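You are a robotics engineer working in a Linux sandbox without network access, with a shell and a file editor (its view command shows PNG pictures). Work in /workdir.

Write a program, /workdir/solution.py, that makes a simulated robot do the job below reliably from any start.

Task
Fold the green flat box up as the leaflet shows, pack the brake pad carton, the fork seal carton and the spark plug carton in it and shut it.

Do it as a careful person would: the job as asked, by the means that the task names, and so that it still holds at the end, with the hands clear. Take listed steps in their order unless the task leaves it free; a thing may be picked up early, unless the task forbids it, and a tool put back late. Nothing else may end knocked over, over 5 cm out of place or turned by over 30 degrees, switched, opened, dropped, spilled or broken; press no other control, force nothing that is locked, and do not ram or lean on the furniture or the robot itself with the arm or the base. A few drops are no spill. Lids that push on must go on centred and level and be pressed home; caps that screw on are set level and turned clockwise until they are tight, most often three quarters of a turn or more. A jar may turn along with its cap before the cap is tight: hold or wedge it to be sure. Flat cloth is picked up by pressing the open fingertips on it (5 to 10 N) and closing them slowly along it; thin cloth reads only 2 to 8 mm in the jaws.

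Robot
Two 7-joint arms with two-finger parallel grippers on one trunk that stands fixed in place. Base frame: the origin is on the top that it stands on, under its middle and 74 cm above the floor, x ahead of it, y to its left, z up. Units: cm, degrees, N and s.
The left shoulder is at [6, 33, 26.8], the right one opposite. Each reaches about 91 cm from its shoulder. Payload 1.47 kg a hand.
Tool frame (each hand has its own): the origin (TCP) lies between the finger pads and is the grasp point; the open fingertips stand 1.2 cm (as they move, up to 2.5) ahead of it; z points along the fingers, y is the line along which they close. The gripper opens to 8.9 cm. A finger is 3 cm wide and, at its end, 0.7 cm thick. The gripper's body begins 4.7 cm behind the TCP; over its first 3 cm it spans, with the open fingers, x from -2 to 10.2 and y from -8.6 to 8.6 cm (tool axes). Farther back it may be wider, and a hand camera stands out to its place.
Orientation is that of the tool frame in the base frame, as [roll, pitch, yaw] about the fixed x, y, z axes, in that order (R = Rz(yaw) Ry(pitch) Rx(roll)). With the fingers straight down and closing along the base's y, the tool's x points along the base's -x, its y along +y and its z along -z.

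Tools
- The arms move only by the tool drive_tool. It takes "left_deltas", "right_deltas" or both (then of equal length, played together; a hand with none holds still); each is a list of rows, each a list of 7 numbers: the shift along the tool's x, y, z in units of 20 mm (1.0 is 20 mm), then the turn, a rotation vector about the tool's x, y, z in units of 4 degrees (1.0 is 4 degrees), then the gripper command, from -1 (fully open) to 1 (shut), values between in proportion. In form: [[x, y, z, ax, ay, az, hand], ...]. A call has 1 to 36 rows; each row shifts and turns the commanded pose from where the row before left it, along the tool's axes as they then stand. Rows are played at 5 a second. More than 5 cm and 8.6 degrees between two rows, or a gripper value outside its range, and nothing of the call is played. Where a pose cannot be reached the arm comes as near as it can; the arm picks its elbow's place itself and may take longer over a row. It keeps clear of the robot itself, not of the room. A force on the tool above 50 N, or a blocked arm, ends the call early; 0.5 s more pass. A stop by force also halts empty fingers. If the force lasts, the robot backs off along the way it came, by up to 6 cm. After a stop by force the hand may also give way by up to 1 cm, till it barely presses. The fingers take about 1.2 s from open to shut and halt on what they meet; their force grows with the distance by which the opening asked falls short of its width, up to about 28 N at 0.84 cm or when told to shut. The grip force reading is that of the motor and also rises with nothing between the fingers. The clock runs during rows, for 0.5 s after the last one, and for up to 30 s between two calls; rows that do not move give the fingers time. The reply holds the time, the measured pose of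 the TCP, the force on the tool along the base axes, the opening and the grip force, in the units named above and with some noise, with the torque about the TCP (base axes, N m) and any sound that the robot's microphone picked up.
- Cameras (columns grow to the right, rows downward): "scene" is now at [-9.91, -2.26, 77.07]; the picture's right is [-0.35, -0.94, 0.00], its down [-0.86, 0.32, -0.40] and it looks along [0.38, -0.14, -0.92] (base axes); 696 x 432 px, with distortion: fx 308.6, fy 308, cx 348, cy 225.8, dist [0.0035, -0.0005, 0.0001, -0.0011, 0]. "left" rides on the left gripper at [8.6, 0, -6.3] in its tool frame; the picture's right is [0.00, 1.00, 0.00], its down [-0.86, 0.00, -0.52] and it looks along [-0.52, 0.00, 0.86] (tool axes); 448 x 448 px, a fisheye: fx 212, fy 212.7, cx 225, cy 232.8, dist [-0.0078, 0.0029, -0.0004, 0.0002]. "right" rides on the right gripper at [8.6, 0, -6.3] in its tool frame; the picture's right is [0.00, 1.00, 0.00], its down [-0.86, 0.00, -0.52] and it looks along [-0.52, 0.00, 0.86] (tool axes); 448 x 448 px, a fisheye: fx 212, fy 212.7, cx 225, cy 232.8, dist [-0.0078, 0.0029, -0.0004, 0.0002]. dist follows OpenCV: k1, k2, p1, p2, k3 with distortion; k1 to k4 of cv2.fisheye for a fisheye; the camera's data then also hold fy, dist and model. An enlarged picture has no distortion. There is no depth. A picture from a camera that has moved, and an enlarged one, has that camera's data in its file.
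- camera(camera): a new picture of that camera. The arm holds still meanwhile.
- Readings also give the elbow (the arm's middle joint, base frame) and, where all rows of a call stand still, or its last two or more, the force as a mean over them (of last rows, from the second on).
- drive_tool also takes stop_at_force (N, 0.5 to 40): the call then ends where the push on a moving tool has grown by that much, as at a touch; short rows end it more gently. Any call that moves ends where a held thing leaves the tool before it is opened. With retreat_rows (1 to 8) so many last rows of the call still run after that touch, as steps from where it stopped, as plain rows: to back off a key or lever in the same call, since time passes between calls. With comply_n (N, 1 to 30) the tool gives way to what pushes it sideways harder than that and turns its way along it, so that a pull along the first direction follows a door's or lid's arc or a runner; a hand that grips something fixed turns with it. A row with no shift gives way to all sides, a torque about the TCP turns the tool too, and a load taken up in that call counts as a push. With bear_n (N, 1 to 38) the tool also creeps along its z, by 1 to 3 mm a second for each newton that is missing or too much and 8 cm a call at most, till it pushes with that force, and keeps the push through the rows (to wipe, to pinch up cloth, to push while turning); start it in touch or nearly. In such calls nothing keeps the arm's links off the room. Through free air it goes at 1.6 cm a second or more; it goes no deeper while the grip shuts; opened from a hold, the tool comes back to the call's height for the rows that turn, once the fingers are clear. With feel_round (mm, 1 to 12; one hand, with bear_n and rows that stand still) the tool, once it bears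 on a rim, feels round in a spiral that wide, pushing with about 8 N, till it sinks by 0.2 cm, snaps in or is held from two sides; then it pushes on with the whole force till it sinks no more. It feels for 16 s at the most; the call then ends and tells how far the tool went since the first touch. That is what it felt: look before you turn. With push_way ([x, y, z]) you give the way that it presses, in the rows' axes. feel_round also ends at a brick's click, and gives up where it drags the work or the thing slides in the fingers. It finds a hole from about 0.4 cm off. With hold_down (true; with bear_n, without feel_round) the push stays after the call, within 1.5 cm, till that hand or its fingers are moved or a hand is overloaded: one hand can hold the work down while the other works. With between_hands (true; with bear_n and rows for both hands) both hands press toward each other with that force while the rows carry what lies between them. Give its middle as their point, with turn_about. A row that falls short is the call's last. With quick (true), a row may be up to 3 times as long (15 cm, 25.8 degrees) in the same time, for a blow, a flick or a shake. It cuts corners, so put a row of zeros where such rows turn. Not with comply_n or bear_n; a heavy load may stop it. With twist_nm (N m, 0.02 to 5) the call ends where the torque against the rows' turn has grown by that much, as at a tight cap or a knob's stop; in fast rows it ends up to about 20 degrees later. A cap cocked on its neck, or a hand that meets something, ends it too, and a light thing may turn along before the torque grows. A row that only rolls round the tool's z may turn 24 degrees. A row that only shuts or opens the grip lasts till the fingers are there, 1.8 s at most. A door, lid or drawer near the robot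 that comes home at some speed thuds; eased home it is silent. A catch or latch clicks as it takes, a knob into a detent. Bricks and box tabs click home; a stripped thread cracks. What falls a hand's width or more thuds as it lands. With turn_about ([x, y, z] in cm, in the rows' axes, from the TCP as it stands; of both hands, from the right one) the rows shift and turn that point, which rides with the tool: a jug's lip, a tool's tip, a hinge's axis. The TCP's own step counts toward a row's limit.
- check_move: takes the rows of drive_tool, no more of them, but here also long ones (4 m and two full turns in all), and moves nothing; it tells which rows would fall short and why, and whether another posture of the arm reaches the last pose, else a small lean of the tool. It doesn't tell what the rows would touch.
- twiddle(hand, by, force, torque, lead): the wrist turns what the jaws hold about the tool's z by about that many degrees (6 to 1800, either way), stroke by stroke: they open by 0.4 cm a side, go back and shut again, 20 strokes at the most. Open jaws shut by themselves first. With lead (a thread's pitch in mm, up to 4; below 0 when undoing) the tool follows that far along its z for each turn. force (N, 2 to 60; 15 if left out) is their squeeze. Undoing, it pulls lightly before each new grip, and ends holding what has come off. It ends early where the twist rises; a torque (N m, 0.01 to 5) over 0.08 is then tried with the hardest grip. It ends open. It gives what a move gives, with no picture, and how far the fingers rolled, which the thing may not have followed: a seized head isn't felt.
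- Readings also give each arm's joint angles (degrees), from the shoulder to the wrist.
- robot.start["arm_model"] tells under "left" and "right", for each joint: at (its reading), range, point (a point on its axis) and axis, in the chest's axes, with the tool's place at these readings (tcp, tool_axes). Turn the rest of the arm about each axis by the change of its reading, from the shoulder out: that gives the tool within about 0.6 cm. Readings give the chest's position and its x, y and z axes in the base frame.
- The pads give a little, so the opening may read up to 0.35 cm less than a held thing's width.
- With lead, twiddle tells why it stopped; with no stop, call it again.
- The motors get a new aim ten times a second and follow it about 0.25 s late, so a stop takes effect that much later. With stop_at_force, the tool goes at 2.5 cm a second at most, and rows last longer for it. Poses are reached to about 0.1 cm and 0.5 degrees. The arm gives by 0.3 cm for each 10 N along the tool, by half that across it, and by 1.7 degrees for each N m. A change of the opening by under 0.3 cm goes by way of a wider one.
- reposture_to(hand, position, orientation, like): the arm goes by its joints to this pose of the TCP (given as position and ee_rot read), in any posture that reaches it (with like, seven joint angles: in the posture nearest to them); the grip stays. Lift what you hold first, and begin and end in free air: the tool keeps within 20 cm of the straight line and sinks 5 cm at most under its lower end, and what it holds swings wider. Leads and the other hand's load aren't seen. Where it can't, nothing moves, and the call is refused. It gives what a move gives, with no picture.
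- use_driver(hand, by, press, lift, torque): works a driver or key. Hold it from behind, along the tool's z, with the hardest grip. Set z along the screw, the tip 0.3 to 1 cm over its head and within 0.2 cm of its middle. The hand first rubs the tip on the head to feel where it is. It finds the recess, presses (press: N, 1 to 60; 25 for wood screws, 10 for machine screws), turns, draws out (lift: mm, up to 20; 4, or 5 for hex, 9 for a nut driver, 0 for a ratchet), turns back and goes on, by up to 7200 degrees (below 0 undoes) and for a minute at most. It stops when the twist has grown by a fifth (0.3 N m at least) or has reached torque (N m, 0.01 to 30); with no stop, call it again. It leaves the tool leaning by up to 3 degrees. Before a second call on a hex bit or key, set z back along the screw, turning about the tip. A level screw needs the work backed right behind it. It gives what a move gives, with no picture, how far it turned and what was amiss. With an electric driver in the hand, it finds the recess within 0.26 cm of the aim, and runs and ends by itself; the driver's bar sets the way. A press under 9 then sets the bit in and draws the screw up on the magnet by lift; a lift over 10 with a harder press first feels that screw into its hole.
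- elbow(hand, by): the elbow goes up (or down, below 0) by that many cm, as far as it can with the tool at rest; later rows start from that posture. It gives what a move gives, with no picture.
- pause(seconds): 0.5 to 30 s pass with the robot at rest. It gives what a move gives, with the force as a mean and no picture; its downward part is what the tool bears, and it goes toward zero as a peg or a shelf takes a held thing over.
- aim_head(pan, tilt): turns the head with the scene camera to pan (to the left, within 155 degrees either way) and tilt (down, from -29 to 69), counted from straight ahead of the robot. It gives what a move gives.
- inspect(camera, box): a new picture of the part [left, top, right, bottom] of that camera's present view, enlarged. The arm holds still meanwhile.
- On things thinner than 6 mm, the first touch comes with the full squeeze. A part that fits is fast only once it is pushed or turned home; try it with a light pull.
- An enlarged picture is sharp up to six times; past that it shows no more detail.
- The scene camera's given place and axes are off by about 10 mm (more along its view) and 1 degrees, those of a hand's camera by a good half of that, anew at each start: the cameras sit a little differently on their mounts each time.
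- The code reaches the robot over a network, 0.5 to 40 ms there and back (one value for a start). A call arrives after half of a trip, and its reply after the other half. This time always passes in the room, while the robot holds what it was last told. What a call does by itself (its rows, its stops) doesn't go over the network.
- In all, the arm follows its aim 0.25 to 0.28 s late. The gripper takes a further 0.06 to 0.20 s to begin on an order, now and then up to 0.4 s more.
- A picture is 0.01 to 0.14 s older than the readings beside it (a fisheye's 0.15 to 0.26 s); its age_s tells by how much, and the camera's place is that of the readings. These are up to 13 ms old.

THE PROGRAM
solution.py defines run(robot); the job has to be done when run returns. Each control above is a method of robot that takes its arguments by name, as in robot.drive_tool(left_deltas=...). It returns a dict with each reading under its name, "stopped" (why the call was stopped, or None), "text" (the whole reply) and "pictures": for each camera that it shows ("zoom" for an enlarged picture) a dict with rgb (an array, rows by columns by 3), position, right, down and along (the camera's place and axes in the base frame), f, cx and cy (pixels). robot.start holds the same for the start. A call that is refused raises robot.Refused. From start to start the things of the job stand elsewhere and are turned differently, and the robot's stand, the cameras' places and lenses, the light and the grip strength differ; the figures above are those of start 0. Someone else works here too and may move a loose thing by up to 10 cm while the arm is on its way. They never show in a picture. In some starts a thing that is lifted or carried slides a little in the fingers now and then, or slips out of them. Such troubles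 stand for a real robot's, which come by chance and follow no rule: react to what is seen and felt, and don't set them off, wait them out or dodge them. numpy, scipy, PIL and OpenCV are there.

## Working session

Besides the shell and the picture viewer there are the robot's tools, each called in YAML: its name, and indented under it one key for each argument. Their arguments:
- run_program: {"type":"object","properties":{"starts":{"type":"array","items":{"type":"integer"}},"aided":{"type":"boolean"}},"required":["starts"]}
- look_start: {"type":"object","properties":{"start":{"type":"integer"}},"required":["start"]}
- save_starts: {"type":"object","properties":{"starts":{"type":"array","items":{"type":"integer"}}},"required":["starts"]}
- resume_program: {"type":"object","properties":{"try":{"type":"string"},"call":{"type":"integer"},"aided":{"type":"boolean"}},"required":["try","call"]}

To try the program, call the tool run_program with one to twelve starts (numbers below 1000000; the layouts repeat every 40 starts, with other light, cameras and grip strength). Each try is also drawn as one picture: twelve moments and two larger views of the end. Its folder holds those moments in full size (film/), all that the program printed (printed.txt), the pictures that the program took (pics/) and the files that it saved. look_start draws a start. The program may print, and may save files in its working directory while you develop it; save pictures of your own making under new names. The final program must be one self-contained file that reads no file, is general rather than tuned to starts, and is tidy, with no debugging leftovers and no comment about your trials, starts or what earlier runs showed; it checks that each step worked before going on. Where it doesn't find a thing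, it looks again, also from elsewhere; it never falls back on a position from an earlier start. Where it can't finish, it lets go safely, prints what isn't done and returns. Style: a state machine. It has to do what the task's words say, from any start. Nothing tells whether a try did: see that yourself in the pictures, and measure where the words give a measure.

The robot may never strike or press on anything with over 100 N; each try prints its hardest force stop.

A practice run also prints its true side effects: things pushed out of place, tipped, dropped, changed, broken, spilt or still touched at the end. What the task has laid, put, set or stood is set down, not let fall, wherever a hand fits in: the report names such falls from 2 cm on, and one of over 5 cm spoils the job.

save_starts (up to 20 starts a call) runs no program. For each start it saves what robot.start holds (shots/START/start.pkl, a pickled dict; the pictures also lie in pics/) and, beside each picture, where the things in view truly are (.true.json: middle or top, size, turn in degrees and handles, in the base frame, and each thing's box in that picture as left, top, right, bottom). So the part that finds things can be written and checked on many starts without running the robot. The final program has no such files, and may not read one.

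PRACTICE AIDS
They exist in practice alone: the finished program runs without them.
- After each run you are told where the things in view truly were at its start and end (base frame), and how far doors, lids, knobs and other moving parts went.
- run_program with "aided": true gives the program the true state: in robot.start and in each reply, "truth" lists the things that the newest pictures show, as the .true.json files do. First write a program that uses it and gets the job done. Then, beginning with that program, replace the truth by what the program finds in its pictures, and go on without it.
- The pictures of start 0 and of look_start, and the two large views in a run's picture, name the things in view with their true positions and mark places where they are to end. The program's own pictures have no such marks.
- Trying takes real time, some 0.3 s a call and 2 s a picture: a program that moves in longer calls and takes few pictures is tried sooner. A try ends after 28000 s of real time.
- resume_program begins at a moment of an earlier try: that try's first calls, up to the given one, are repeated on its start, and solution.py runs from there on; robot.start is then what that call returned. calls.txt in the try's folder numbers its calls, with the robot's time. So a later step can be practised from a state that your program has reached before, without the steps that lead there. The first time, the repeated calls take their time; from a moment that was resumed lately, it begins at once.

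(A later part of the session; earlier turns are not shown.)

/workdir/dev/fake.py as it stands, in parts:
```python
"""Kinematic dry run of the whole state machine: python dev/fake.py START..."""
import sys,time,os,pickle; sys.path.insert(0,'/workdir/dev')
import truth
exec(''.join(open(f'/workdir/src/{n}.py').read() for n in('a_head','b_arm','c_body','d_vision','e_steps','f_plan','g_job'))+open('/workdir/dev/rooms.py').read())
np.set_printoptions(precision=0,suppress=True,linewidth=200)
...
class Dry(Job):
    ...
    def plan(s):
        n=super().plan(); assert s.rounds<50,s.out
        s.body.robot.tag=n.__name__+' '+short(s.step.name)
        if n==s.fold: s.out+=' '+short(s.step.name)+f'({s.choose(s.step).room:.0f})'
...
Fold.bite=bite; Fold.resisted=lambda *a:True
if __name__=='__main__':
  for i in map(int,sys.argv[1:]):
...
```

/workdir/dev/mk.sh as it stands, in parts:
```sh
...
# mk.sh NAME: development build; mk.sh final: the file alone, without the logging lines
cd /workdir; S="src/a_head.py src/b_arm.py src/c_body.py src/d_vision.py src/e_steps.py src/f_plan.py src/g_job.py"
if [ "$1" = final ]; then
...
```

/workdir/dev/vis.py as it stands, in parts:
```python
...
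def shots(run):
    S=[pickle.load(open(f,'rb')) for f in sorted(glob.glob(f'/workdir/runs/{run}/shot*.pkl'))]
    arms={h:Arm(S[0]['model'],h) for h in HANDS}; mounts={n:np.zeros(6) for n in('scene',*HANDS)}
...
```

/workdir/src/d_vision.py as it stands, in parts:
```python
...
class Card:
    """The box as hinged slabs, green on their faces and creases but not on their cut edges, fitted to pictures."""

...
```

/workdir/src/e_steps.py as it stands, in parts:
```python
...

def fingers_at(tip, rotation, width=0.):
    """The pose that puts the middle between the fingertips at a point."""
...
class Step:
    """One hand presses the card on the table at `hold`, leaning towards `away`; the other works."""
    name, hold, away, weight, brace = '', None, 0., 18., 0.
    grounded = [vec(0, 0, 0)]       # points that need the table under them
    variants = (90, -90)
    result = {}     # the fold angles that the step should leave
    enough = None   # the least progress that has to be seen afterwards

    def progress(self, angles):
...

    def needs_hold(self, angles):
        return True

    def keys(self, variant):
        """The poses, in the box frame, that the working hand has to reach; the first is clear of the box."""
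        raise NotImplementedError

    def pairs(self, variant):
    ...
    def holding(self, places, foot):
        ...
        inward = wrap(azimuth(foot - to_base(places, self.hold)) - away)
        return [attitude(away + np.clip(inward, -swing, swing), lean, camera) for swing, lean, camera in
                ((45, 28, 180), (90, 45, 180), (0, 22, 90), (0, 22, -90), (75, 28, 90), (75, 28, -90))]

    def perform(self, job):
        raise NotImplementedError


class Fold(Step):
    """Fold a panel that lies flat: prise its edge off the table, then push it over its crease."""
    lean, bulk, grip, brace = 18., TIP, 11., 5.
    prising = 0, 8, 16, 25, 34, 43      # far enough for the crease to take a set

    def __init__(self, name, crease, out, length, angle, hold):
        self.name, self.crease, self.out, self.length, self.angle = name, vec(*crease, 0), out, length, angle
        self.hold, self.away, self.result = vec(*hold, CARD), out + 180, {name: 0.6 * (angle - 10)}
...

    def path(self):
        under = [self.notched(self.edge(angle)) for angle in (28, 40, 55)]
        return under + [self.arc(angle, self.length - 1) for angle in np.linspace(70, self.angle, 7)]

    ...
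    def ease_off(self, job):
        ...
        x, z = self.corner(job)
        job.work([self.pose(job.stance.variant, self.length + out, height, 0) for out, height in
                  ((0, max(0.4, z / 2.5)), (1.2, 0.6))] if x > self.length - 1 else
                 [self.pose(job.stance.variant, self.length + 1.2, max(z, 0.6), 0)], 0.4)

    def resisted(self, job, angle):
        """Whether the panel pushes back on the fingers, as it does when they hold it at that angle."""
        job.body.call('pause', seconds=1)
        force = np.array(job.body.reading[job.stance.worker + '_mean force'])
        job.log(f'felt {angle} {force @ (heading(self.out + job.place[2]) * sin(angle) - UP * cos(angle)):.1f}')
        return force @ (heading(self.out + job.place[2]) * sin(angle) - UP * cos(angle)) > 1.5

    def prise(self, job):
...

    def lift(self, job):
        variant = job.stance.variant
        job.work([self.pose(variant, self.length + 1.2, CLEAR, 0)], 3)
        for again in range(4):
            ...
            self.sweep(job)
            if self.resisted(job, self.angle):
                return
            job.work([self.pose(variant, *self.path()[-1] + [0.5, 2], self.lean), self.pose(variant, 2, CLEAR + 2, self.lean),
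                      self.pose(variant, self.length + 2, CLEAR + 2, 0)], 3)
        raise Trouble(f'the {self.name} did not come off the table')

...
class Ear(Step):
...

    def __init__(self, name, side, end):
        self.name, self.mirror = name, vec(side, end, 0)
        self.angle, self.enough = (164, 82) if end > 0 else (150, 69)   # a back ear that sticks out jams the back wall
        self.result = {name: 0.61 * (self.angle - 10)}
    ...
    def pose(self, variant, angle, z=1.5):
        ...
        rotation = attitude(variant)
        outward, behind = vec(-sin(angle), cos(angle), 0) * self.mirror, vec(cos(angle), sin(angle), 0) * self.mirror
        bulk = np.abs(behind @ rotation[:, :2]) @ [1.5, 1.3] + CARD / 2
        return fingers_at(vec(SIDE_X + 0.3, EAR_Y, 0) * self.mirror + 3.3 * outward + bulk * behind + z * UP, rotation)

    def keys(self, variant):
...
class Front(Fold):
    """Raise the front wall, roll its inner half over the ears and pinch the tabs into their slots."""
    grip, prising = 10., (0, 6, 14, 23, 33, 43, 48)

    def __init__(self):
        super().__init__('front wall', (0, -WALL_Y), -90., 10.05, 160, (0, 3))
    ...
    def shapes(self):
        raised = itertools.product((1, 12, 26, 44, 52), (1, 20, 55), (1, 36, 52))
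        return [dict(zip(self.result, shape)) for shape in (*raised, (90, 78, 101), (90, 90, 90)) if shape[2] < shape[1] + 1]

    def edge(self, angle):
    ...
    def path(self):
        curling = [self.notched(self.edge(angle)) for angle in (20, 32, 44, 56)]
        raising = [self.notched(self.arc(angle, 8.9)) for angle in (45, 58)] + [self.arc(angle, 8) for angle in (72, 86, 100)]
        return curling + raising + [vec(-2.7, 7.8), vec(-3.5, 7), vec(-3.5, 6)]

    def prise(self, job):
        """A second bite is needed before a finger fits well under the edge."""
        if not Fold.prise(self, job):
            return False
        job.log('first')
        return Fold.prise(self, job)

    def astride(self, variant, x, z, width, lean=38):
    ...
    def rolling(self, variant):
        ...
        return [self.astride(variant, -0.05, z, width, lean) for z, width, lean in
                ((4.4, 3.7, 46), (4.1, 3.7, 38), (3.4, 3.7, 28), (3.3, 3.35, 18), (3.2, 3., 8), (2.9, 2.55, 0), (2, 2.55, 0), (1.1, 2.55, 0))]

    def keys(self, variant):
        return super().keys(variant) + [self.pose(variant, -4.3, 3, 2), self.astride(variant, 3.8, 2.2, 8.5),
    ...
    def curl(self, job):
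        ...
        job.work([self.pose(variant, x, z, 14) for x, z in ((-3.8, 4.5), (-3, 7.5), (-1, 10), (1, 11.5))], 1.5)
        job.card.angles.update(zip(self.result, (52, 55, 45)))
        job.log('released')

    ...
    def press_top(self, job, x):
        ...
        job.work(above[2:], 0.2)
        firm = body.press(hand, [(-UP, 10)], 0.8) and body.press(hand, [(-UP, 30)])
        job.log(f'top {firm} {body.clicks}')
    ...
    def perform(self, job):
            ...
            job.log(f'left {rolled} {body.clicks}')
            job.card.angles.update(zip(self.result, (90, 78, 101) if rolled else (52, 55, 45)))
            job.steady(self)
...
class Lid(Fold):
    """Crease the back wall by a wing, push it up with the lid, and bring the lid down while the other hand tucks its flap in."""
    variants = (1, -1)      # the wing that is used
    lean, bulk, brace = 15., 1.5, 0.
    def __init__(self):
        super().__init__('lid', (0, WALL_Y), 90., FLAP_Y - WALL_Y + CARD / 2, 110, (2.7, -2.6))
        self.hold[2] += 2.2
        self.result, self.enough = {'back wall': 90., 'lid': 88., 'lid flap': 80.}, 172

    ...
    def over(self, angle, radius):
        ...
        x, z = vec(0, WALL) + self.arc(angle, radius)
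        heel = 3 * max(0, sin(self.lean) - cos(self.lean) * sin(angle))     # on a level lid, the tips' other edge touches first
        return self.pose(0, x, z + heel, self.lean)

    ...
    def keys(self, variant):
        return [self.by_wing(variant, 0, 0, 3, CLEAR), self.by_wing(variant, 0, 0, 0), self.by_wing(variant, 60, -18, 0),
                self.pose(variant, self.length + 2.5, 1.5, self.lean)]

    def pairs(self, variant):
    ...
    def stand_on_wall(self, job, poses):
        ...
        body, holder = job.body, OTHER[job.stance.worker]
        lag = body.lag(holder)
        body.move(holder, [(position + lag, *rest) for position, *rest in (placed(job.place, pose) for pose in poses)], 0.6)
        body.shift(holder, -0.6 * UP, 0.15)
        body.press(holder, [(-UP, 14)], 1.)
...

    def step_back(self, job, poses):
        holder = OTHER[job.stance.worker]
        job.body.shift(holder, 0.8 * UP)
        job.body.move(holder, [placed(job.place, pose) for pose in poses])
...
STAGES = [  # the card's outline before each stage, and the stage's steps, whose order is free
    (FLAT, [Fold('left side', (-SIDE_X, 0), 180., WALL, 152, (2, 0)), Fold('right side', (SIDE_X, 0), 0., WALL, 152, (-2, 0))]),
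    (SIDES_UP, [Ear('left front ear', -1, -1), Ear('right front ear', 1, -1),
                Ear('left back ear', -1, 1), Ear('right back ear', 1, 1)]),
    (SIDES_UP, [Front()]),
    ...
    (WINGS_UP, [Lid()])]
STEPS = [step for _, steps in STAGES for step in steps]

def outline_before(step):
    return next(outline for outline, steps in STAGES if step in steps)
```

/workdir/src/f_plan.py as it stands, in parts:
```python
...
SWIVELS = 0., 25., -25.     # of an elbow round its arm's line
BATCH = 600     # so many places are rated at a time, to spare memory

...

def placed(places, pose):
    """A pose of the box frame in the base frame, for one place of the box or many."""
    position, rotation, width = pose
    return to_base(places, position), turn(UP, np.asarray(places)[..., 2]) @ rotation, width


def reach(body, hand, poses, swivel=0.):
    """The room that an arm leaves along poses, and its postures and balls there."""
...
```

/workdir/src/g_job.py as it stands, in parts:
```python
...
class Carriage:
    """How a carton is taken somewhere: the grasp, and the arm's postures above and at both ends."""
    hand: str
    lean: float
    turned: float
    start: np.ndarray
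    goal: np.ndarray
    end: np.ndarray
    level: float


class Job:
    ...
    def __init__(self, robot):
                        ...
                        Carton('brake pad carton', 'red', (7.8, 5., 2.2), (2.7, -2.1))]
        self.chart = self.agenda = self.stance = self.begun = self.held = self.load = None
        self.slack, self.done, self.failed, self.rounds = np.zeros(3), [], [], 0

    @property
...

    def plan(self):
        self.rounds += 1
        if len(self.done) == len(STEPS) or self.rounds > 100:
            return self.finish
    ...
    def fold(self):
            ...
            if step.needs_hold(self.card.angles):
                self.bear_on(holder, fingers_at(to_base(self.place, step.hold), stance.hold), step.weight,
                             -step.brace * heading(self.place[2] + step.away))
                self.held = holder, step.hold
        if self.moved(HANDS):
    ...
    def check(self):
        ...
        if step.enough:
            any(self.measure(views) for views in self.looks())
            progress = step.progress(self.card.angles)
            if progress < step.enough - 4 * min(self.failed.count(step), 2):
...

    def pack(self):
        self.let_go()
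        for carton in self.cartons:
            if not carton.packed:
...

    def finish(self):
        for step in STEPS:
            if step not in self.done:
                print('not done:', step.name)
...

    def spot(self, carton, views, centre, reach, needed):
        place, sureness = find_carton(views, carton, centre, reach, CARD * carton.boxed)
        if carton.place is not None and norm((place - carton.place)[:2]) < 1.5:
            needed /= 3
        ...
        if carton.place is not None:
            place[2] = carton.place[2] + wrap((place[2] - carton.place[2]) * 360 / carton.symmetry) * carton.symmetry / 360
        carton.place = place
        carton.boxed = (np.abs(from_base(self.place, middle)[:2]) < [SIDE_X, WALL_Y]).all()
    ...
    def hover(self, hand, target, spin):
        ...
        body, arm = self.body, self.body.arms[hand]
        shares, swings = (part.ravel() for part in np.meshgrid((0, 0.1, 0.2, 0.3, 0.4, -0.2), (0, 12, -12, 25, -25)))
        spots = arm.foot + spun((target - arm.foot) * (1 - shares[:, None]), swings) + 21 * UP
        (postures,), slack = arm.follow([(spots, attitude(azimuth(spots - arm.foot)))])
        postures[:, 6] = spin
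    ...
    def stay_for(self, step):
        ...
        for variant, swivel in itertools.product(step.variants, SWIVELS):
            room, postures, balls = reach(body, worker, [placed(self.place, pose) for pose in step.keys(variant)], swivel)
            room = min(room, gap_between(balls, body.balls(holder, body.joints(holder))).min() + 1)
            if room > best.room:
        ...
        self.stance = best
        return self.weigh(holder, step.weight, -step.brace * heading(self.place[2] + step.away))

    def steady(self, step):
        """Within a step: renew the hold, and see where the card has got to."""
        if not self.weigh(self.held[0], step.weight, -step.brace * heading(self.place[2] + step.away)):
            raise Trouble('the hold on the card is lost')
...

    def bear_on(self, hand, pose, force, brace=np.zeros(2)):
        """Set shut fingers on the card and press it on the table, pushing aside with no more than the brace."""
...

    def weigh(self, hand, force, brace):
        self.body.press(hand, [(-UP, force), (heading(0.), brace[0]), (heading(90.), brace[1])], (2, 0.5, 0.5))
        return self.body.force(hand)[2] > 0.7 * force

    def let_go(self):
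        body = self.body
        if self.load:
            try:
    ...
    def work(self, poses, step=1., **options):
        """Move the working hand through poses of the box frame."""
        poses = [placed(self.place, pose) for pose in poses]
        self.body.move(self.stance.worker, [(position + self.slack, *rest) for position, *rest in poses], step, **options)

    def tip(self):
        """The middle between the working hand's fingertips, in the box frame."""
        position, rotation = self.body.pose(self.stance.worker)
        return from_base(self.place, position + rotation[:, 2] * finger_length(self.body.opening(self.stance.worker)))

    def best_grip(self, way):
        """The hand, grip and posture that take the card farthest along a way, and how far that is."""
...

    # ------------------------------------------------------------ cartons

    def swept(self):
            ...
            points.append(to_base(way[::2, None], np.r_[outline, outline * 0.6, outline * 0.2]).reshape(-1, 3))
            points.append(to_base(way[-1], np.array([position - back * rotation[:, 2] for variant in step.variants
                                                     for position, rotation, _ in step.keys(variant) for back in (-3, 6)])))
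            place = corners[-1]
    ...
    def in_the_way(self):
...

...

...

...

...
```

```bash
cd /workdir && grep -HE "^ *top " runs/06[458]_*/log.txt | sed 's/runs\///; s/\/log.txt//' | cut -c1-130; for d in runs/06[458]_*; do echo -n "$(grep -oE "WT=[0-9]+" $d/log.txt | tail -1) "; done
```

```text
064_start0: top True 2 t611 r tip[0.1 -7.6 5 ] F[-12 -0 32] H[-1 5 19] | d[-0.1 0.1] IW=90 WT=90
064_start12: top True 2 t783 l tip[-0.2 -8.4 4.9] F[4 3 28] H[0 4 19] | d[0 0.1] IW=98 WT=80
064_start12: top True 2 t881 l tip[-0.1 -7.8 5.1] F[6 7 30] H[-0 3 17] | d[0.1 0 ] IW=96 WT=83
064_start15: top True 2 t721 l tip[-0.2 -7.7 5 ] F[13 -1 30] H[-1 3 17] | d[-0 0] IW=89 WT=90
064_start23: top True 2 t744 r tip[0.1 -7.5 5 ] F[-13 0 29] H[0 3 18] | d[0.1 -0.2] IW=88 LS=89 RS=89 WT=91
064_start23: top True 2 t801 r tip[0 -7.7 5 ] F[-14 -0 28] H[0 2 15] | d[0.3 -0.2] 
064_start23: top True 2 t860 r tip[0.1 -7.6 4.9] F[-14 1 32] H[1 3 16] | d[0.2 -0.3] IW=85 WT=94
064_start23: top True 2 t943 r tip[0.1 -7.8 5 ] F[-11 7 27] H[1 4 16] | d[0.2 -0.3] 
064_start23: top True 2 t1029 r tip[-0 -7.7 5 ] F[-14 5 32] H[0 4 16] | d[0.2 -0.4] 
064_start23: top True 2 t1116 r tip[0.2 -7.7 5 ] F[-10 4 28] H[-0 3 19] | d[0.3 -0.3] 
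064_start23: top True 2 t1196 r tip[0.1 -7.7 5 ] F[-11 7 28] H[-1 4 16] | d[0.1 -0.3] 
064_start27: top True 2 t620 l tip[-0 -7.4 5 ] F[11 -7 30] H[-1 3 18] | d[0.2 -0.1] IW=89 WT=90
064_start3: top True 2 t728 r tip[0.1 -7.6 5 ] F[-12 2 29] H[-1 3 19] | d[-0 -0.1] IW=89 RS=89 WT=90
064_start7: top True 2 t694 r tip[0.2 -7.5 5 ] F[-14 0 31] H[-1 3 19] | d[-0.1 -0.2] IW=86 RS=90 WT=93
064_start8: top True 2 t671 r tip[0.1 -7.6 5.1] F[-11 1 26] H[1 4 18] | d[-0 -0.1] IW=94 WT=85
064_start8: top True 2 t754 r tip[-0 -7.6 5 ] F[-13 1 30] H[-0 3 17] | d[-0 -0.2] IW=89 WT=90
064_start9: top True 2 t901 r tip[0.1 -7.6 5 ] F[-13 -3 32] H[-1 4 19] | d[-0 -0.1] IW=90 WT=89
065_start12: top True 0 t730 l tip[-0.4 -7.8 5.2] F[9 -0 32] H[1 3 19] | d[0.2 0.1] 
065_start12: top True 2 t766 l tip[-0 -7.7 5.1] F[13 2 32] H[-1 2 18] | d[0.2 0.1] IW=92 WT=88
065_start16: top True 2 t730 r tip[0.1 -7.6 5.1] F[-11 5 28] H[-0 4 21] | d[-0.1 0 ] IW=93 WT=86
065_start2: top True 2 t694 r tip[0.1 -7.6 5 ] F[-13 1 29] H[-0 4 19] | d[0.2 0 ] IW=89 WT=90
065_start24: top True 2 t697 r tip[0.1 -7.7 5.1] F[-9 7 28] H[-0 2 19] | d[-0.1 -0.1] IW=94 WT=85
065_start25: top True 2 t602 r tip[0.2 -7.6 5 ] F[-12 4 29] H[0 3 18] | d[0.2 0 ] IW=90 WT=89
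065_start3: top True 2 t770 r tip[0.1 -7.5 5 ] F[-13 3 31] H[1 6 18] | d[-0.1 -0.1] IW=88 WT=92
065_start49: top True 2 t751 r tip[0.2 -7.5 5 ] F[-12 -4 30] H[-1 4 17] | d[0.1 -0 ] IW=90 WT=89
068_start41: top True 2 t820 r tip[-0 -7.6 5 ] F[-14 1 31] H[-1 2 18] | d[-0.1 -0.1] IW=88 WT=92
068_start44: top True 2 t893 r tip[0.1 -7.6 5 ] F[-14 3 33] H[-1 3 16] | d[-0.1 -0.1] IW=90 WT=90
068_start45: top True 2 t656 r tip[0.1 -7.6 5 ] F[-13 0 28] H[-1 3 17] | d[0 -0.1] IW=89 WT=90
068_start51: top True 2 t683 r tip[0.1 -7.6 5 ] F[-11 3 27] H[1 4 19] | d[-0 -0.1] IW=89 WT=90
068_start53: top True 2 t698 r tip[0.1 -7.6 5.1] F[-9 2 26] H[2 3 18] | d[-0 -0.1] IW=92 LS=89 WT=88
068_start54: top True 2 t713 r tip[0.1 -8.1 5.1] F[-6 10 29] H[-0 3 20] | d[-0 -0.1] IW=97 LS=89 WT=82
068_start59: top True 2 t708 l tip[-0 -7.5 5 ] F[12 -2 27] H[-0 4 18] | d[0.1 -0.1] IW=92 RS=89 WT=87
068_start63: top True 2 t622 r tip[-0 -7.6 5 ] F[-15 3 34] H[1 4 17] | d[-0.1 0.1] IW=89 WT=90
068_start73: top True 2 t683 r tip[0.1 -7.6 5 ] F[-15 1 30] H[-0 4 17] | d[-0 0] IW=91 WT=88
WT=90 WT=83 WT=90  WT=94 WT=90 WT=86 WT=93 WT=90 WT=89  WT=88 WT=86 WT=90 WT=88 WT=85 WT=89 WT=92 WT=48 WT=89 WT=92 WT=90 WT=90  WT=90 WT=88 WT=82 WT=87 WT=90 WT=88 
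```

```bash
cd /workdir && cat > /tmp/t2.py <<'E'
import sys; sys.path.insert(0,'/workdir/dev')
from ed import *
sub('src/e_steps.py',[
('''    """One hand presses the card on the table at `hold`, leaning towards `away`; the other works."""
    name, hold, away, weight, brace = '', None, 0., 18., 0.
    grounded = [vec(0, 0, 0)]       # points that need the table under them
    variants = (90, -90)
    result = {}     # the fold angles that the step should leave
    enough = None   # the least progress that has to be seen afterwards
''','''    """One hand presses the card on the table while the other works."""
    name = ''
    hold = None                 # where the card is held
    away = 0.                   # the azimuth that leads from the work to the hold
    weight, brace = 18., 0.     # how hard the holding hand pushes down, and towards the work
    grounded = [vec(0, 0, 0)]   # points that need the table under them
    variants = (90, -90)        # ways of doing the step, such as the side that the working hand's camera is on
    result = {}                 # the fold angles that the step should leave
    enough = None               # the least progress that has to be seen afterwards
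'''),
('''        return [attitude(away + np.clip(inward, -swing, swing), lean, camera) for swing, lean, camera in
                ((45, 28, 180), (90, 45, 180), (0, 22, 90), (0, 22, -90), (75, 28, 90), (75, 28, -90))]

    def perform(self, job):
        raise NotImplementedError
''','''        return [attitude(away + np.clip(inward, -swing, swing), lean, camera) for swing, lean, camera in
                ((45, 28, 180), (90, 45, 180), (0, 22, 90), (0, 22, -90), (75, 28, 90), (75, 28, -90))]
'''),
('''    lean, bulk, grip, brace = 18., TIP, 11., 5.
    prising = 0, 8, 16, 25, 34, 43      # far enough for the crease to take a set

    def __init__(self, name, crease, out, length, angle, hold):
''','''    lean, bulk = 18., TIP       # of the working hand, and from the middle of its tips to their edge
    grip, brace = 11., 5.       # the push against the panel's edge, and the share of it that the hold takes
    prising = 0, 8, 16, 25, 34, 43      # far enough for the crease to take a set

    def __init__(self, name, crease, out, length, angle, hold):
        """The panel runs out from its crease towards an azimuth; it is bent to an angle from which it springs back."""
'''),
('''    def path(self):
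        under =''','''    def path(self):
        """The way (x, z) of the tip that folds the panel."""
        under ='''),
('''        job.work([self.pose(job.stance.variant, self.length + out, height, 0) for out, height in
                  ((0, max(0.4, z / 2.5)), (1.2, 0.6))] if x > self.length - 1 else
                 [self.pose(job.stance.variant, self.length + 1.2, max(z, 0.6), 0)], 0.4)
''','''        way = [(0, max(0.4, z / 2.5)), (1.2, 0.6)] if x > self.length - 1 else [(1.2, max(z, 0.6))]
        job.work([self.pose(job.stance.variant, self.length + out, height, 0) for out, height in way], 0.4)
'''),
('''    def resisted(self, job, angle):
        """Whether the panel pushes back on the fingers, as it does when they hold it at that angle."""
''','''    def resisted(self, job):
        """Whether the panel pushes back on the fingers, as it does when they hold it folded."""
'''),
('''        job.log(f'felt {angle} {force @ (heading(self.out + job.place[2]) * sin(angle) - UP * cos(angle)):.1f}')
        return force @ (heading(self.out + job.place[2]) * sin(angle) - UP * cos(angle)) > 1.5
''','''        back = heading(self.out + job.place[2]) * sin(self.angle) - UP * cos(self.angle)
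        job.log(f'felt {force @ back:.1f}')
        return force @ back > 1.5
'''),
('''    def lift(self, job):
''','''    def lift(self, job):
        """Prise and sweep until the panel is felt to have come along."""
'''),
('''            if self.resisted(job, self.angle):
                return
            job.work([self.pose(variant, *self.path()[-1] + [0.5, 2], self.lean), self.pose(variant, 2, CLEAR + 2, self.lean),
                      self.pose(variant, self.length + 2, CLEAR + 2, 0)], 3)
''','''            if self.resisted(job):
                return
            job.work([self.pose(variant, *self.path()[-1] + [0.5, 2], self.lean),
                      self.pose(variant, 2, CLEAR + 2, self.lean),
                      self.pose(variant, self.length + 2, CLEAR + 2, 0)], 3)
'''),
('''    def __init__(self, name, side, end):
''','''    def __init__(self, name, side, end):
        """Side and end are the signs of the ear's X and Y."""
'''),
('''        outward, behind = vec(-sin(angle), cos(angle), 0) * self.mirror, vec(cos(angle), sin(angle), 0) * self.mirror
        bulk = np.abs(behind @ rotation[:, :2]) @ [1.5, 1.3] + CARD / 2
        return fingers_at(vec(SIDE_X + 0.3, EAR_Y, 0) * self.mirror + 3.3 * outward + bulk * behind + z * UP, rotation)
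''','''        crease = vec(SIDE_X + 0.3, EAR_Y, 0) * self.mirror
        outward, behind = heading(angle + 90.) * self.mirror, heading(angle) * self.mirror
        bulk = np.abs(behind @ rotation[:, :2]) @ [1.5, 1.3] + CARD / 2
        return fingers_at(crease + 3.3 * outward + bulk * behind + z * UP, rotation)
'''),
('''    grip, prising = 10., (0, 6, 14, 23, 33, 43, 48)
''','''    grip, prising = 10., (0, 6, 14, 23, 33, 43, 48)
    curled, rolled = (52, 55, 45), (90, 78, 101)    # the three folds as they spring back, and before the tabs are home
'''),
('''        raised = itertools.product((1, 12, 26, 44, 52), (1, 20, 55), (1, 36, 52))
        return [dict(zip(self.result, shape)) for shape in (*raised, (90, 78, 101), (90, 90, 90)) if shape[2] < shape[1] + 1]
''','''        shapes = *itertools.product((1, 12, 26, 44, 52), (1, 20, 55), (1, 36, 52)), (90, 90, 90)
        return [dict(zip(self.result, shape)) for shape in shapes if shape[2] <= shape[1]]
'''),
('''        raising = [self.notched(self.arc(angle, 8.9)) for angle in (45, 58)] + [self.arc(angle, 8) for angle in (72, 86, 100)]
''','''        raising = [self.notched(self.arc(angle, 8.9)) for angle in (45, 58)]
        raising += [self.arc(angle, 8) for angle in (72, 86, 100)]
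'''),
('''        if not Fold.prise(self, job):
            return False
        job.log('first')
        return Fold.prise(self, job)
''','''        return super().prise(job) and super().prise(job)
'''),
('''                ((4.4, 3.7, 46), (4.1, 3.7, 38), (3.4, 3.7, 28), (3.3, 3.35, 18), (3.2, 3., 8), (2.9, 2.55, 0), (2, 2.55, 0), (1.1, 2.55, 0))]
''','''                ((4.4, 3.7, 46), (4.1, 3.7, 38), (3.4, 3.7, 28), (3.3, 3.35, 18), (3.2, 3., 8),
                 (2.9, 2.55, 0), (2, 2.55, 0), (1.1, 2.55, 0))]
'''),
("zip(self.result, (52, 55, 45)))\n        job.log('released')","zip(self.result, self.curled))\n        job.log('released')"),
("(90, 78, 101) if rolled else (52, 55, 45)))","self.rolled if rolled else self.curled))"),
("and body.press(hand, [(-UP, 30)])","and job.weigh(hand, 30)"),
('''    """Crease the back wall by a wing, push it up with the lid, and bring the lid down while the other hand tucks its flap in."""
''','''    """Raise the back wall, and bring the lid down while the other hand tucks its flap in."""
'''),
('''        self.hold[2] += 2.2
''','''        self.hold[2] += 2.2     # on the brake pad carton
'''),
('''        heel = 3 * max(0, sin(self.lean) - cos(self.lean) * sin(angle))     # on a level lid, the tips' other edge touches first
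''','''        heel = 3 * max(0, sin(self.lean) - cos(self.lean) * sin(angle))     # a level lid meets the tips' other edge
'''),
('''        return [self.by_wing(variant, 0, 0, 3, CLEAR), self.by_wing(variant, 0, 0, 0), self.by_wing(variant, 60, -18, 0),
                self.pose(variant, self.length + 2.5, 1.5, self.lean)]
''','''        return [self.by_wing(variant, 0, 0, 3, CLEAR), self.by_wing(variant, 0, 0, 0),
                self.by_wing(variant, 60, -18, 0), self.pose(variant, self.length + 2.5, 1.5, self.lean)]
'''),
('''        lag = body.lag(holder)
        body.move(holder, [(position + lag, *rest) for position, *rest in (placed(job.place, pose) for pose in poses)], 0.6)
''','''        poses = [placed(job.place, pose) for pose in poses]
        body.move(holder, [(position + body.lag(holder), *rest) for position, *rest in poses], 0.6)
'''),
('''    def step_back(self, job, poses):
        holder''','''    def step_back(self, job, poses):
        """Take the holding hand off what it stands on."""
        holder'''),
('''    (FLAT, [Fold('left side', (-SIDE_X, 0), 180., WALL, 152, (2, 0)), Fold('right side', (SIDE_X, 0), 0., WALL, 152, (-2, 0))]),
''','''    (FLAT, [Fold('left side', (-SIDE_X, 0), 180., WALL, 152, (2, 0)),
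            Fold('right side', (SIDE_X, 0), 0., WALL, 152, (-2, 0))]),
'''),
('''for step in steps]

def outline_before''','''for step in steps]


def outline_before'''),
('''def fingers_at(tip''','''def placed(places, pose):
    """A pose of the box frame in the base frame, for one place of the box or many."""
    position, rotation, width = pose
    return to_base(places, position), turn(UP, np.asarray(places)[..., 2]) @ rotation, width


def fingers_at(tip'''),
('''    def needs_hold(self, angles):
        return True
''','''    def needs_hold(self, angles):
        return True

    def bracing(self, place):
        """The level push of the holding hand, in the base frame."""
        return -self.brace * heading(place[2] + self.away)
'''),
])
# the front wall's rolled shape is one of those that it may have
sub('src/e_steps.py',[('''        shapes = *itertools.product((1, 12, 26, 44, 52), (1, 20, 55), (1, 36, 52)), (90, 90, 90)
''','''        shapes = *itertools.product((1, 12, 26, 44, 52), (1, 20, 55), (1, 36, 52)), (90, 90, 90)
''')])
between('src/f_plan.py','def placed(','def reach(','')
sub('src/g_job.py',[
('''                self.bear_on(holder, fingers_at(to_base(self.place, step.hold), stance.hold), step.weight,
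                             -step.brace * heading(self.place[2] + step.away))
''','''                pose = fingers_at(to_base(self.place, step.hold), stance.hold)
                self.bear_on(holder, pose, step.weight, step.bracing(self.place))
'''),
("return self.weigh(holder, step.weight, -step.brace * heading(self.place[2] + step.away))","return self.weigh(holder, step.weight, step.bracing(self.place))"),
("if not self.weigh(self.held[0], step.weight, -step.brace * heading(self.place[2] + step.away)):","if not self.weigh(self.held[0], step.weight, step.bracing(self.place)):"),
("def bear_on(self, hand, pose, force, brace=np.zeros(2)):","def bear_on(self, hand, pose, force, brace=(0, 0)):"),
('''    def weigh(self, hand, force, brace):
''','''    def weigh(self, hand, force, brace=(0, 0)):
        """Press down with a force and aside with the brace; tells if the hand is borne."""
'''),
('''    def let_go(self):
''','''    def let_go(self):
        """Put down what is carried, and lift both hands off the card, the holding one last."""
'''),
('''        (postures,), slack = arm.follow([(spots, attitude(azimuth(spots - arm.foot)))])''','''        (postures,), slack = arm.follow([(spots, attitude(azimuth(spots - arm.foot)))])'''),
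('''        shares, swings = (part.ravel() for part in np.meshgrid((0, 0.1, 0.2, 0.3, 0.4, -0.2), (0, 12, -12, 25, -25)))
''','''        swings, shares = np.array(list(itertools.product((0, 12, -12, 25, -25), (0, 0.1, 0.2, 0.3, 0.4, -0.2)))).T
'''),
('''            room, postures, balls = reach(body, worker, [placed(self.place, pose) for pose in step.keys(variant)], swivel)
''','''            keys = [placed(self.place, pose) for pose in step.keys(variant)]
            room, postures, balls = reach(body, worker, keys, swivel)
'''),
('''        poses = [placed(self.place, pose) for pose in poses]
        self.body.move(self.stance.worker, [(position + self.slack, *rest) for position, *rest in poses], step, **options)
''','''        poses = [placed(self.place, pose) for pose in poses]
        poses = [(position + self.slack, *rest) for position, *rest in poses]
        self.body.move(self.stance.worker, poses, step, **options)
'''),
('''        position, rotation = self.body.pose(self.stance.worker)
        return from_base(self.place, position + rotation[:, 2] * finger_length(self.body.opening(self.stance.worker)))
''','''        hand = self.stance.worker
        position, rotation = self.body.pose(hand)
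        return from_base(self.place, position + rotation[:, 2] * finger_length(self.body.opening(hand)))
'''),
('''            points.append(to_base(way[-1], np.array([position - back * rotation[:, 2] for variant in step.variants
                                                     for position, rotation, _ in step.keys(variant) for back in (-3, 6)])))
''','''            hands = [position - back * rotation[:, 2] for variant in step.variants
                     for position, rotation, _ in step.keys(variant) for back in (-3, 6)]
            points.append(to_base(way[-1], np.array(hands)))
'''),
('''        return [carton for carton in self.cartons if not carton.packed and distances(carton.outline()[:, :2], swept).min() < 3]
''','''        return [carton for carton in self.cartons
                if not carton.packed and distances(carton.outline()[:, :2], swept).min() < 3]
'''),
('''        room, postures, _ = reach(self.body, hand, [(position + UP * CLEAR, rotation, width), (position, rotation, width)])
''','''        room, postures, _ = reach(self.body, hand, [(position + UP * height, rotation, width) for height in (CLEAR, 0)])
'''),
('''                best, merit = Carriage(hand, lean, places[i, 2] - carton.place[2], starts[:, i], goals[k], ends[:, k], level), merits[k]
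''','''                merit = merits[k]
                best = Carriage(hand, lean, places[i, 2] - carton.place[2], starts[:, i], goals[k], ends[:, k], level)
'''),
('''            position, rotation, _ = placed(carton.place + carriage.turned * UP, carton.grasp(CARD * carton.boxed, carriage.lean))
''','''            grasp = carton.grasp(CARD * carton.boxed, carriage.lean)
            position, rotation, _ = placed(carton.place + carriage.turned * UP, grasp)
'''),
('''        if not self.spot(carton, self.eyes.views([hand]), goal, 6, 0.3) or norm((carton.place - goal) * [1, 1, 0.07]) > 1.8:
''','''        found = self.spot(carton, self.eyes.views([hand]), goal, 6, 0.3)
        if not found or norm((carton.place - goal) * [1, 1, 0.07]) > 1.8:
'''),
('''        body.touch(hand, min(lowest + 1.8 - body.pose(hand)[0][2], 0) * UP, 4, 0.5) or body.touch(hand, -1.8 * UP, 4)
''','''        if not body.touch(hand, min(lowest + 1.8 - body.pose(hand)[0][2], 0) * UP, 4, 0.5):
            body.touch(hand, -1.8 * UP, 4)
'''),
('''            any(self.measure(views) for views in self.looks())
''','''            for views in self.looks():
                if self.measure(views):
                    break
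'''),
('''    def plan(self):
''','''    def plan(self):
        """Choose the next step and its place, and see what has to happen before it."""
'''),
('''    def pack(self):
''','''    def pack(self):
        """Lay the next carton in the box, or first put it where the other arm can get it."""
'''),
('''    def finish(self):
''','''    def finish(self):
        """Tell what is left undone, and take the hands away."""
'''),
('''    def spot(self, carton, views, centre, reach, needed):
''','''    def spot(self, carton, views, centre, reach, needed):
        """Search for a carton round a centre, and note its place if it shows surely enough; tells if it did."""
'''),
('''            place[2] = carton.place[2] + wrap((place[2] - carton.place[2]) * 360 / carton.symmetry) * carton.symmetry / 360
''','''            place[2] -= carton.symmetry * round((place[2] - carton.place[2]) / carton.symmetry)
'''),
('''    def still_holding(self):
''','''    def check_hold(self):
'''),
('''        self.still_holding()
        body.rise''','''        self.check_hold()
        body.rise'''),
('''        self.still_holding()
        if carriage''','''        self.check_hold()
        if carriage'''),
('''    hand: str
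    lean: float
    turned: float
    start: np.ndarray
    goal: np.ndarray
    end: np.ndarray
    level: float
''','''    hand: str
    lean: float
    turned: float           # the grasp's yaw on the carton
    start: np.ndarray
    goal: np.ndarray
    end: np.ndarray
    level: float            # of what it is set down on
'''),
('''"""How a carton is taken somewhere: the grasp, and the arm's postures above and at both ends."""''','''"""How a carton is taken to a goal: the grasp, and the arm's postures above and at the start and the end."""'''),
('''        self.chart = self.agenda = self.stance = self.begun = self.held = self.load = None
        self.slack, self.done, self.failed, self.rounds = np.zeros(3), [], [], 0
''','''        self.chart = self.agenda = self.stance = None
        self.done, self.failed, self.rounds = [], [], 0
        self.begun = None           # the step that has been tried but not seen to be done
        self.held = None            # the hand that holds the card down, and where
        self.load = None            # the carton in a hand, and its carriage
        self.slack = np.zeros(3)    # by how much the working hand falls short
'''),
])
between('src/g_job.py','    def best_grip(','    # ------------------------------------------------------------ cartons','''    def grips(self, hand, place):
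        """Poses in the box frame by which the card can be slid: astride a raised side, or on it while it is flat."""
        sides = [np.sign(step.crease[0]) for step in STAGES[0][1] if step in self.done]
        if sides:
            return [fingers_at(vec(side * (SIDE_X + 0.2), y, 2.6), attitude(towards, lean, 180))
                    for side in sides for y in (3, -3) for towards in (90, -90) for lean in (0, 25)]
        inward = azimuth(self.body.arms[hand].foot - place * [1, 1, 0]) - place[2]
        return [fingers_at(vec(*spot, CARD), attitude(inward, lean, camera)) for lean in (0, 25)
                for camera in (180, 90, -90) for spot in ((0, 6), (0, -3), (0, 16), (6, 4), (-6, 4))]

    def best_grip(self, way):
        """The hand, grip and postures that take the card farthest along a way, and how far that is."""
        best, merit = None, (1, np.inf)
        for hand, arm in self.body.arms.items():
            for grip in self.grips(hand, way[0]):
                above = placed(way[0], (grip[0] + UP * CLEAR, *grip[1:]))
                posture, postures, rooms = arm.guess(*above[:2]), [], []
                for pose in [above] + [placed(place, grip) for place in way[::2]]:
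                    (posture,), slack = arm.follow([pose], q=posture)
                    postures.append(posture)
                    rooms.append(min(slack, self.body.room.clearance(arm.balls(posture))))
                    if rooms[-1] < 0.5:
                        break
                count = len(way) if rooms[-1] >= 0.5 else 2 * len(rooms) - 5
                effort = abs(postures[0][6] - self.body.joints(hand)[6]) / 200
                effort += 0 if self.done else norm(grip[0][:2] - [0, 6]) / 5
                if (count, min(*rooms, AMPLE) - effort) > merit:
                    merit = count, min(*rooms, AMPLE) - effort
                    best = hand, grip, np.array(postures), count + 4 * (count == len(way))
        if best is None:
            raise Trouble('no arm can slide the box on')
        return best

''')
E
python /tmp/t2.py;  awk 'length>120{print FILENAME":"FNR": "length}' src/*.py; grep -n "shapes = " -A2 src/e_steps.py
```

```text
253:        shapes = *itertools.product((1, 12, 26, 44, 52), (1, 20, 55), (1, 36, 52)), (90, 90, 90)
254-        return [dict(zip(self.result, shape)) for shape in shapes if shape[2] <= shape[1]]
255-
```

```bash
cd /workdir && cat > /tmp/m2.py <<'E'
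import sys,pickle,time,glob
import numpy as np
def go(srcdir,run):
    G={'__name__':'__main__'}; exec(''.join(open(f).read()+'\n' for f in sorted(glob.glob(srcdir+'/*.py'))),G)
    d='/workdir/runs/'+run
    shots=[pickle.load(open(f'{d}/shot{i:03d}.pkl','rb')) for i in range(6)]
    class R:
        Refused=KeyError
        def __init__(s): s.start=shots[0]['model']; s.i=0
        def pause(s,**k): return {}
        def aim_head(s,**k): return {}
        def camera(s,camera):
            s.i+=1; return dict(shots[s.i-1]['reading'],pictures=shots[s.i-1]['pictures'])
    G['Chart']=lambda *a:1
    j=G['Job'](R()); j.survey(); r=j.body.room
    return np.r_[j.place,r.yaw,r.low,r.high,r.leaflet,np.concatenate([c.place for c in j.cartons]),j.eyes.mounts['scene']]
for run in sys.argv[1:]:
    try: a,b=go('/workdir/old/src_0810',run),go('/workdir/src',run); print(run,np.abs(a-b).max())
    except Exception as e: print(run,repr(e))
E
export OMP_NUM_THREADS=1 OPENBLAS_NUM_THREADS=1; (python /tmp/m2.py 068_start51 068_start59 068_start73 065_start12 > /tmp/o1 2>&1 &) ; python dev/fake.py 0 15 7 | cut -c1-900; cat /tmp/o1
```

```text
fold: the tabs of the front wall did not click
fold: the tabs of the front wall did not click
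fold: the tabs of the front wall did not click
fold: the tabs of the front wall did not click
not done: front wall
not done: left lid wing
not done: right lid wing
not done: lid flap
not done: cartons
not done: lid
start 0 [ 26. -28. -58.] chart 0s: b:r[27. 21.] ->[ 35. -37. -58.].++++++ LS(3). ->[ 41. -31.  22.] ->[ 41. -31.  22.] RS(3). LFE(3). RFE(4). RBE(4). ->[ 35. -37. -18.] LBE(2). FW(4). !! FW(4). !! FW(4). !! FW(4). | done 6 robot 814s calls 544 cpu 36s []
fold: the tabs of the front wall did not click
fold: the tabs of the front wall did not click
fold: the tabs of the front wall did not click
fold: the tabs of the front wall did not click
not done: front wall
not done: left lid wing
not done: right lid wing
not done: lid flap
not done: cartons
not done: lid
start 15 [32. 23. 68.] chart 0s: f:r[ 36. -42.] s:r[ 27. -54.] b:l[ 12. -12.]+-++++ RS(1). ->[35.  2. 18.] LS(4). LFE(4). RFE(4). RBE(2). ->[32. -4.  8.] LBE(4). FW(3). !! FW(3). !! FW(3). !! FW(3). | done 6 robot 829s calls 556 cpu 47s [('fold RBE', 'right', -1.6, 9.0, 0.0, 73)]
fold: the tabs of the front wall did not click
fold: the tabs of the front wall did not click
fold: the tabs of the front wall did not click
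fold: the tabs of the front wall did not click
not done: front wall
not done: left lid wing
not done: right lid wing
not done: lid flap
not done: cartons
not done: lid
start 7 [ 30.  40. 124.] chart 123s: f:r[ 36. -36.] s:r[ 42. -48.] b:r[ 30. -54.]+-++++ LS(2). RS(2). ->[ 39.   8. 144.] LFE(4). RFE(4). LBE(4). RBE(4). ->[ 36.   8. 174.] FW(4). !! FW(4). !! FW(4). !! FW(4). | done 6 robot 797s calls 545 cpu 158s []
068_start51 AttributeError("'R' object has no attribute 'reposture_to'")
068_start59 0.0
068_start73 0.0
065_start12 0.0
```

```bash
cd /workdir && sed -i 's/^BATCH = 600     #/BATCH = 1500    #/' src/f_plan.py && export OMP_NUM_THREADS=1 OPENBLAS_NUM_THREADS=1 && (python dev/fake.py 7 > /tmp/o1 2>&1 &) ; python dev/fake.py 0 | cut -c1-900; sleep 5; cat /tmp/o1; dev/mk.sh final; python - <<'E'
import ast,re,collections
s=open('/workdir/solution.py').read(); t=ast.parse(s)
words=collections.Counter(re.findall(r'[A-Za-z_]\w*',s))
for n in ast.walk(t):
    if isinstance(n,(ast.FunctionDef,ast.ClassDef)) and words[n.name]<2: print('unused def',n.name)
    if isinstance(n,ast.FunctionDef):
        st={x.id for x in ast.walk(n) if isinstance(x,ast.Name) and isinstance(x.ctx,ast.Store)}; ld={x.id for x in ast.walk(n) if isinstance(x,ast.Name) and isinstance(x.ctx,ast.Load)}
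        u=st-ld-{'_'}; a={x.arg for x in n.args.args}-ld-{'self'}
        if u or a: print(n.name,n.lineno,u,a)
    if isinstance(n,ast.Attribute) and isinstance(n.ctx,ast.Store) and words[n.attr]<2: print('attr',n.attr)
for n in t.body:
    if isinstance(n,ast.Assign):
        for x in ast.walk(n):
            if isinstance(x,ast.Name) and isinstance(x.ctx,ast.Store) and words[x.id]<2: print('const',x.id)
print(len(s.split('\n')))
E
```

```text
start 0 [ 26. -28. -58.] chart 0s: b:r[27. 21.] ->[ 35. -37. -58.].++++++ LS(3). ->[ 41. -31.  22.] ->[ 41. -31.  22.] RS(3). LFE(3). RFE(4). RBE(4). ->[ 35. -37. -18.] LBE(2). FW(4). LLW(5). RLW(5). ->[  38.  -22. -198.] ->[  38.  -22. -198.] LF(5). f:l s:l b:r L(5). | done 12 robot 680s calls 306 cpu 31s []
needs_hold 957 set() {'angles'}
keys 964 set() {'variant'}
pairs 968 set() {'variant'}
pose 1280 set() {'variant'}
holding 1283 set() {'foot'}
pairs 1314 set() {'variant'}
2163
```

```bash
cd /workdir && sleep 20; cat /tmp/o1; pgrep -fa fake.py; dev/mk.sh none
```

```text
start 7 [ 30.  40. 124.] chart 0s: f:r[ 36. -36.] s:r[ 42. -48.] b:r[ 30. -54.]+-++++ LS(2). RS(2). ->[ 39.   8. 144.] LFE(4). RFE(4). LBE(4). RBE(4). ->[ 36.   8. 174.] FW(4). LLW(4). ->[ 39.  10. 174.] RLW(4). LF(4). f:r s:r b:r L(4). | done 12 robot 621s calls 295 cpu 37s []
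```

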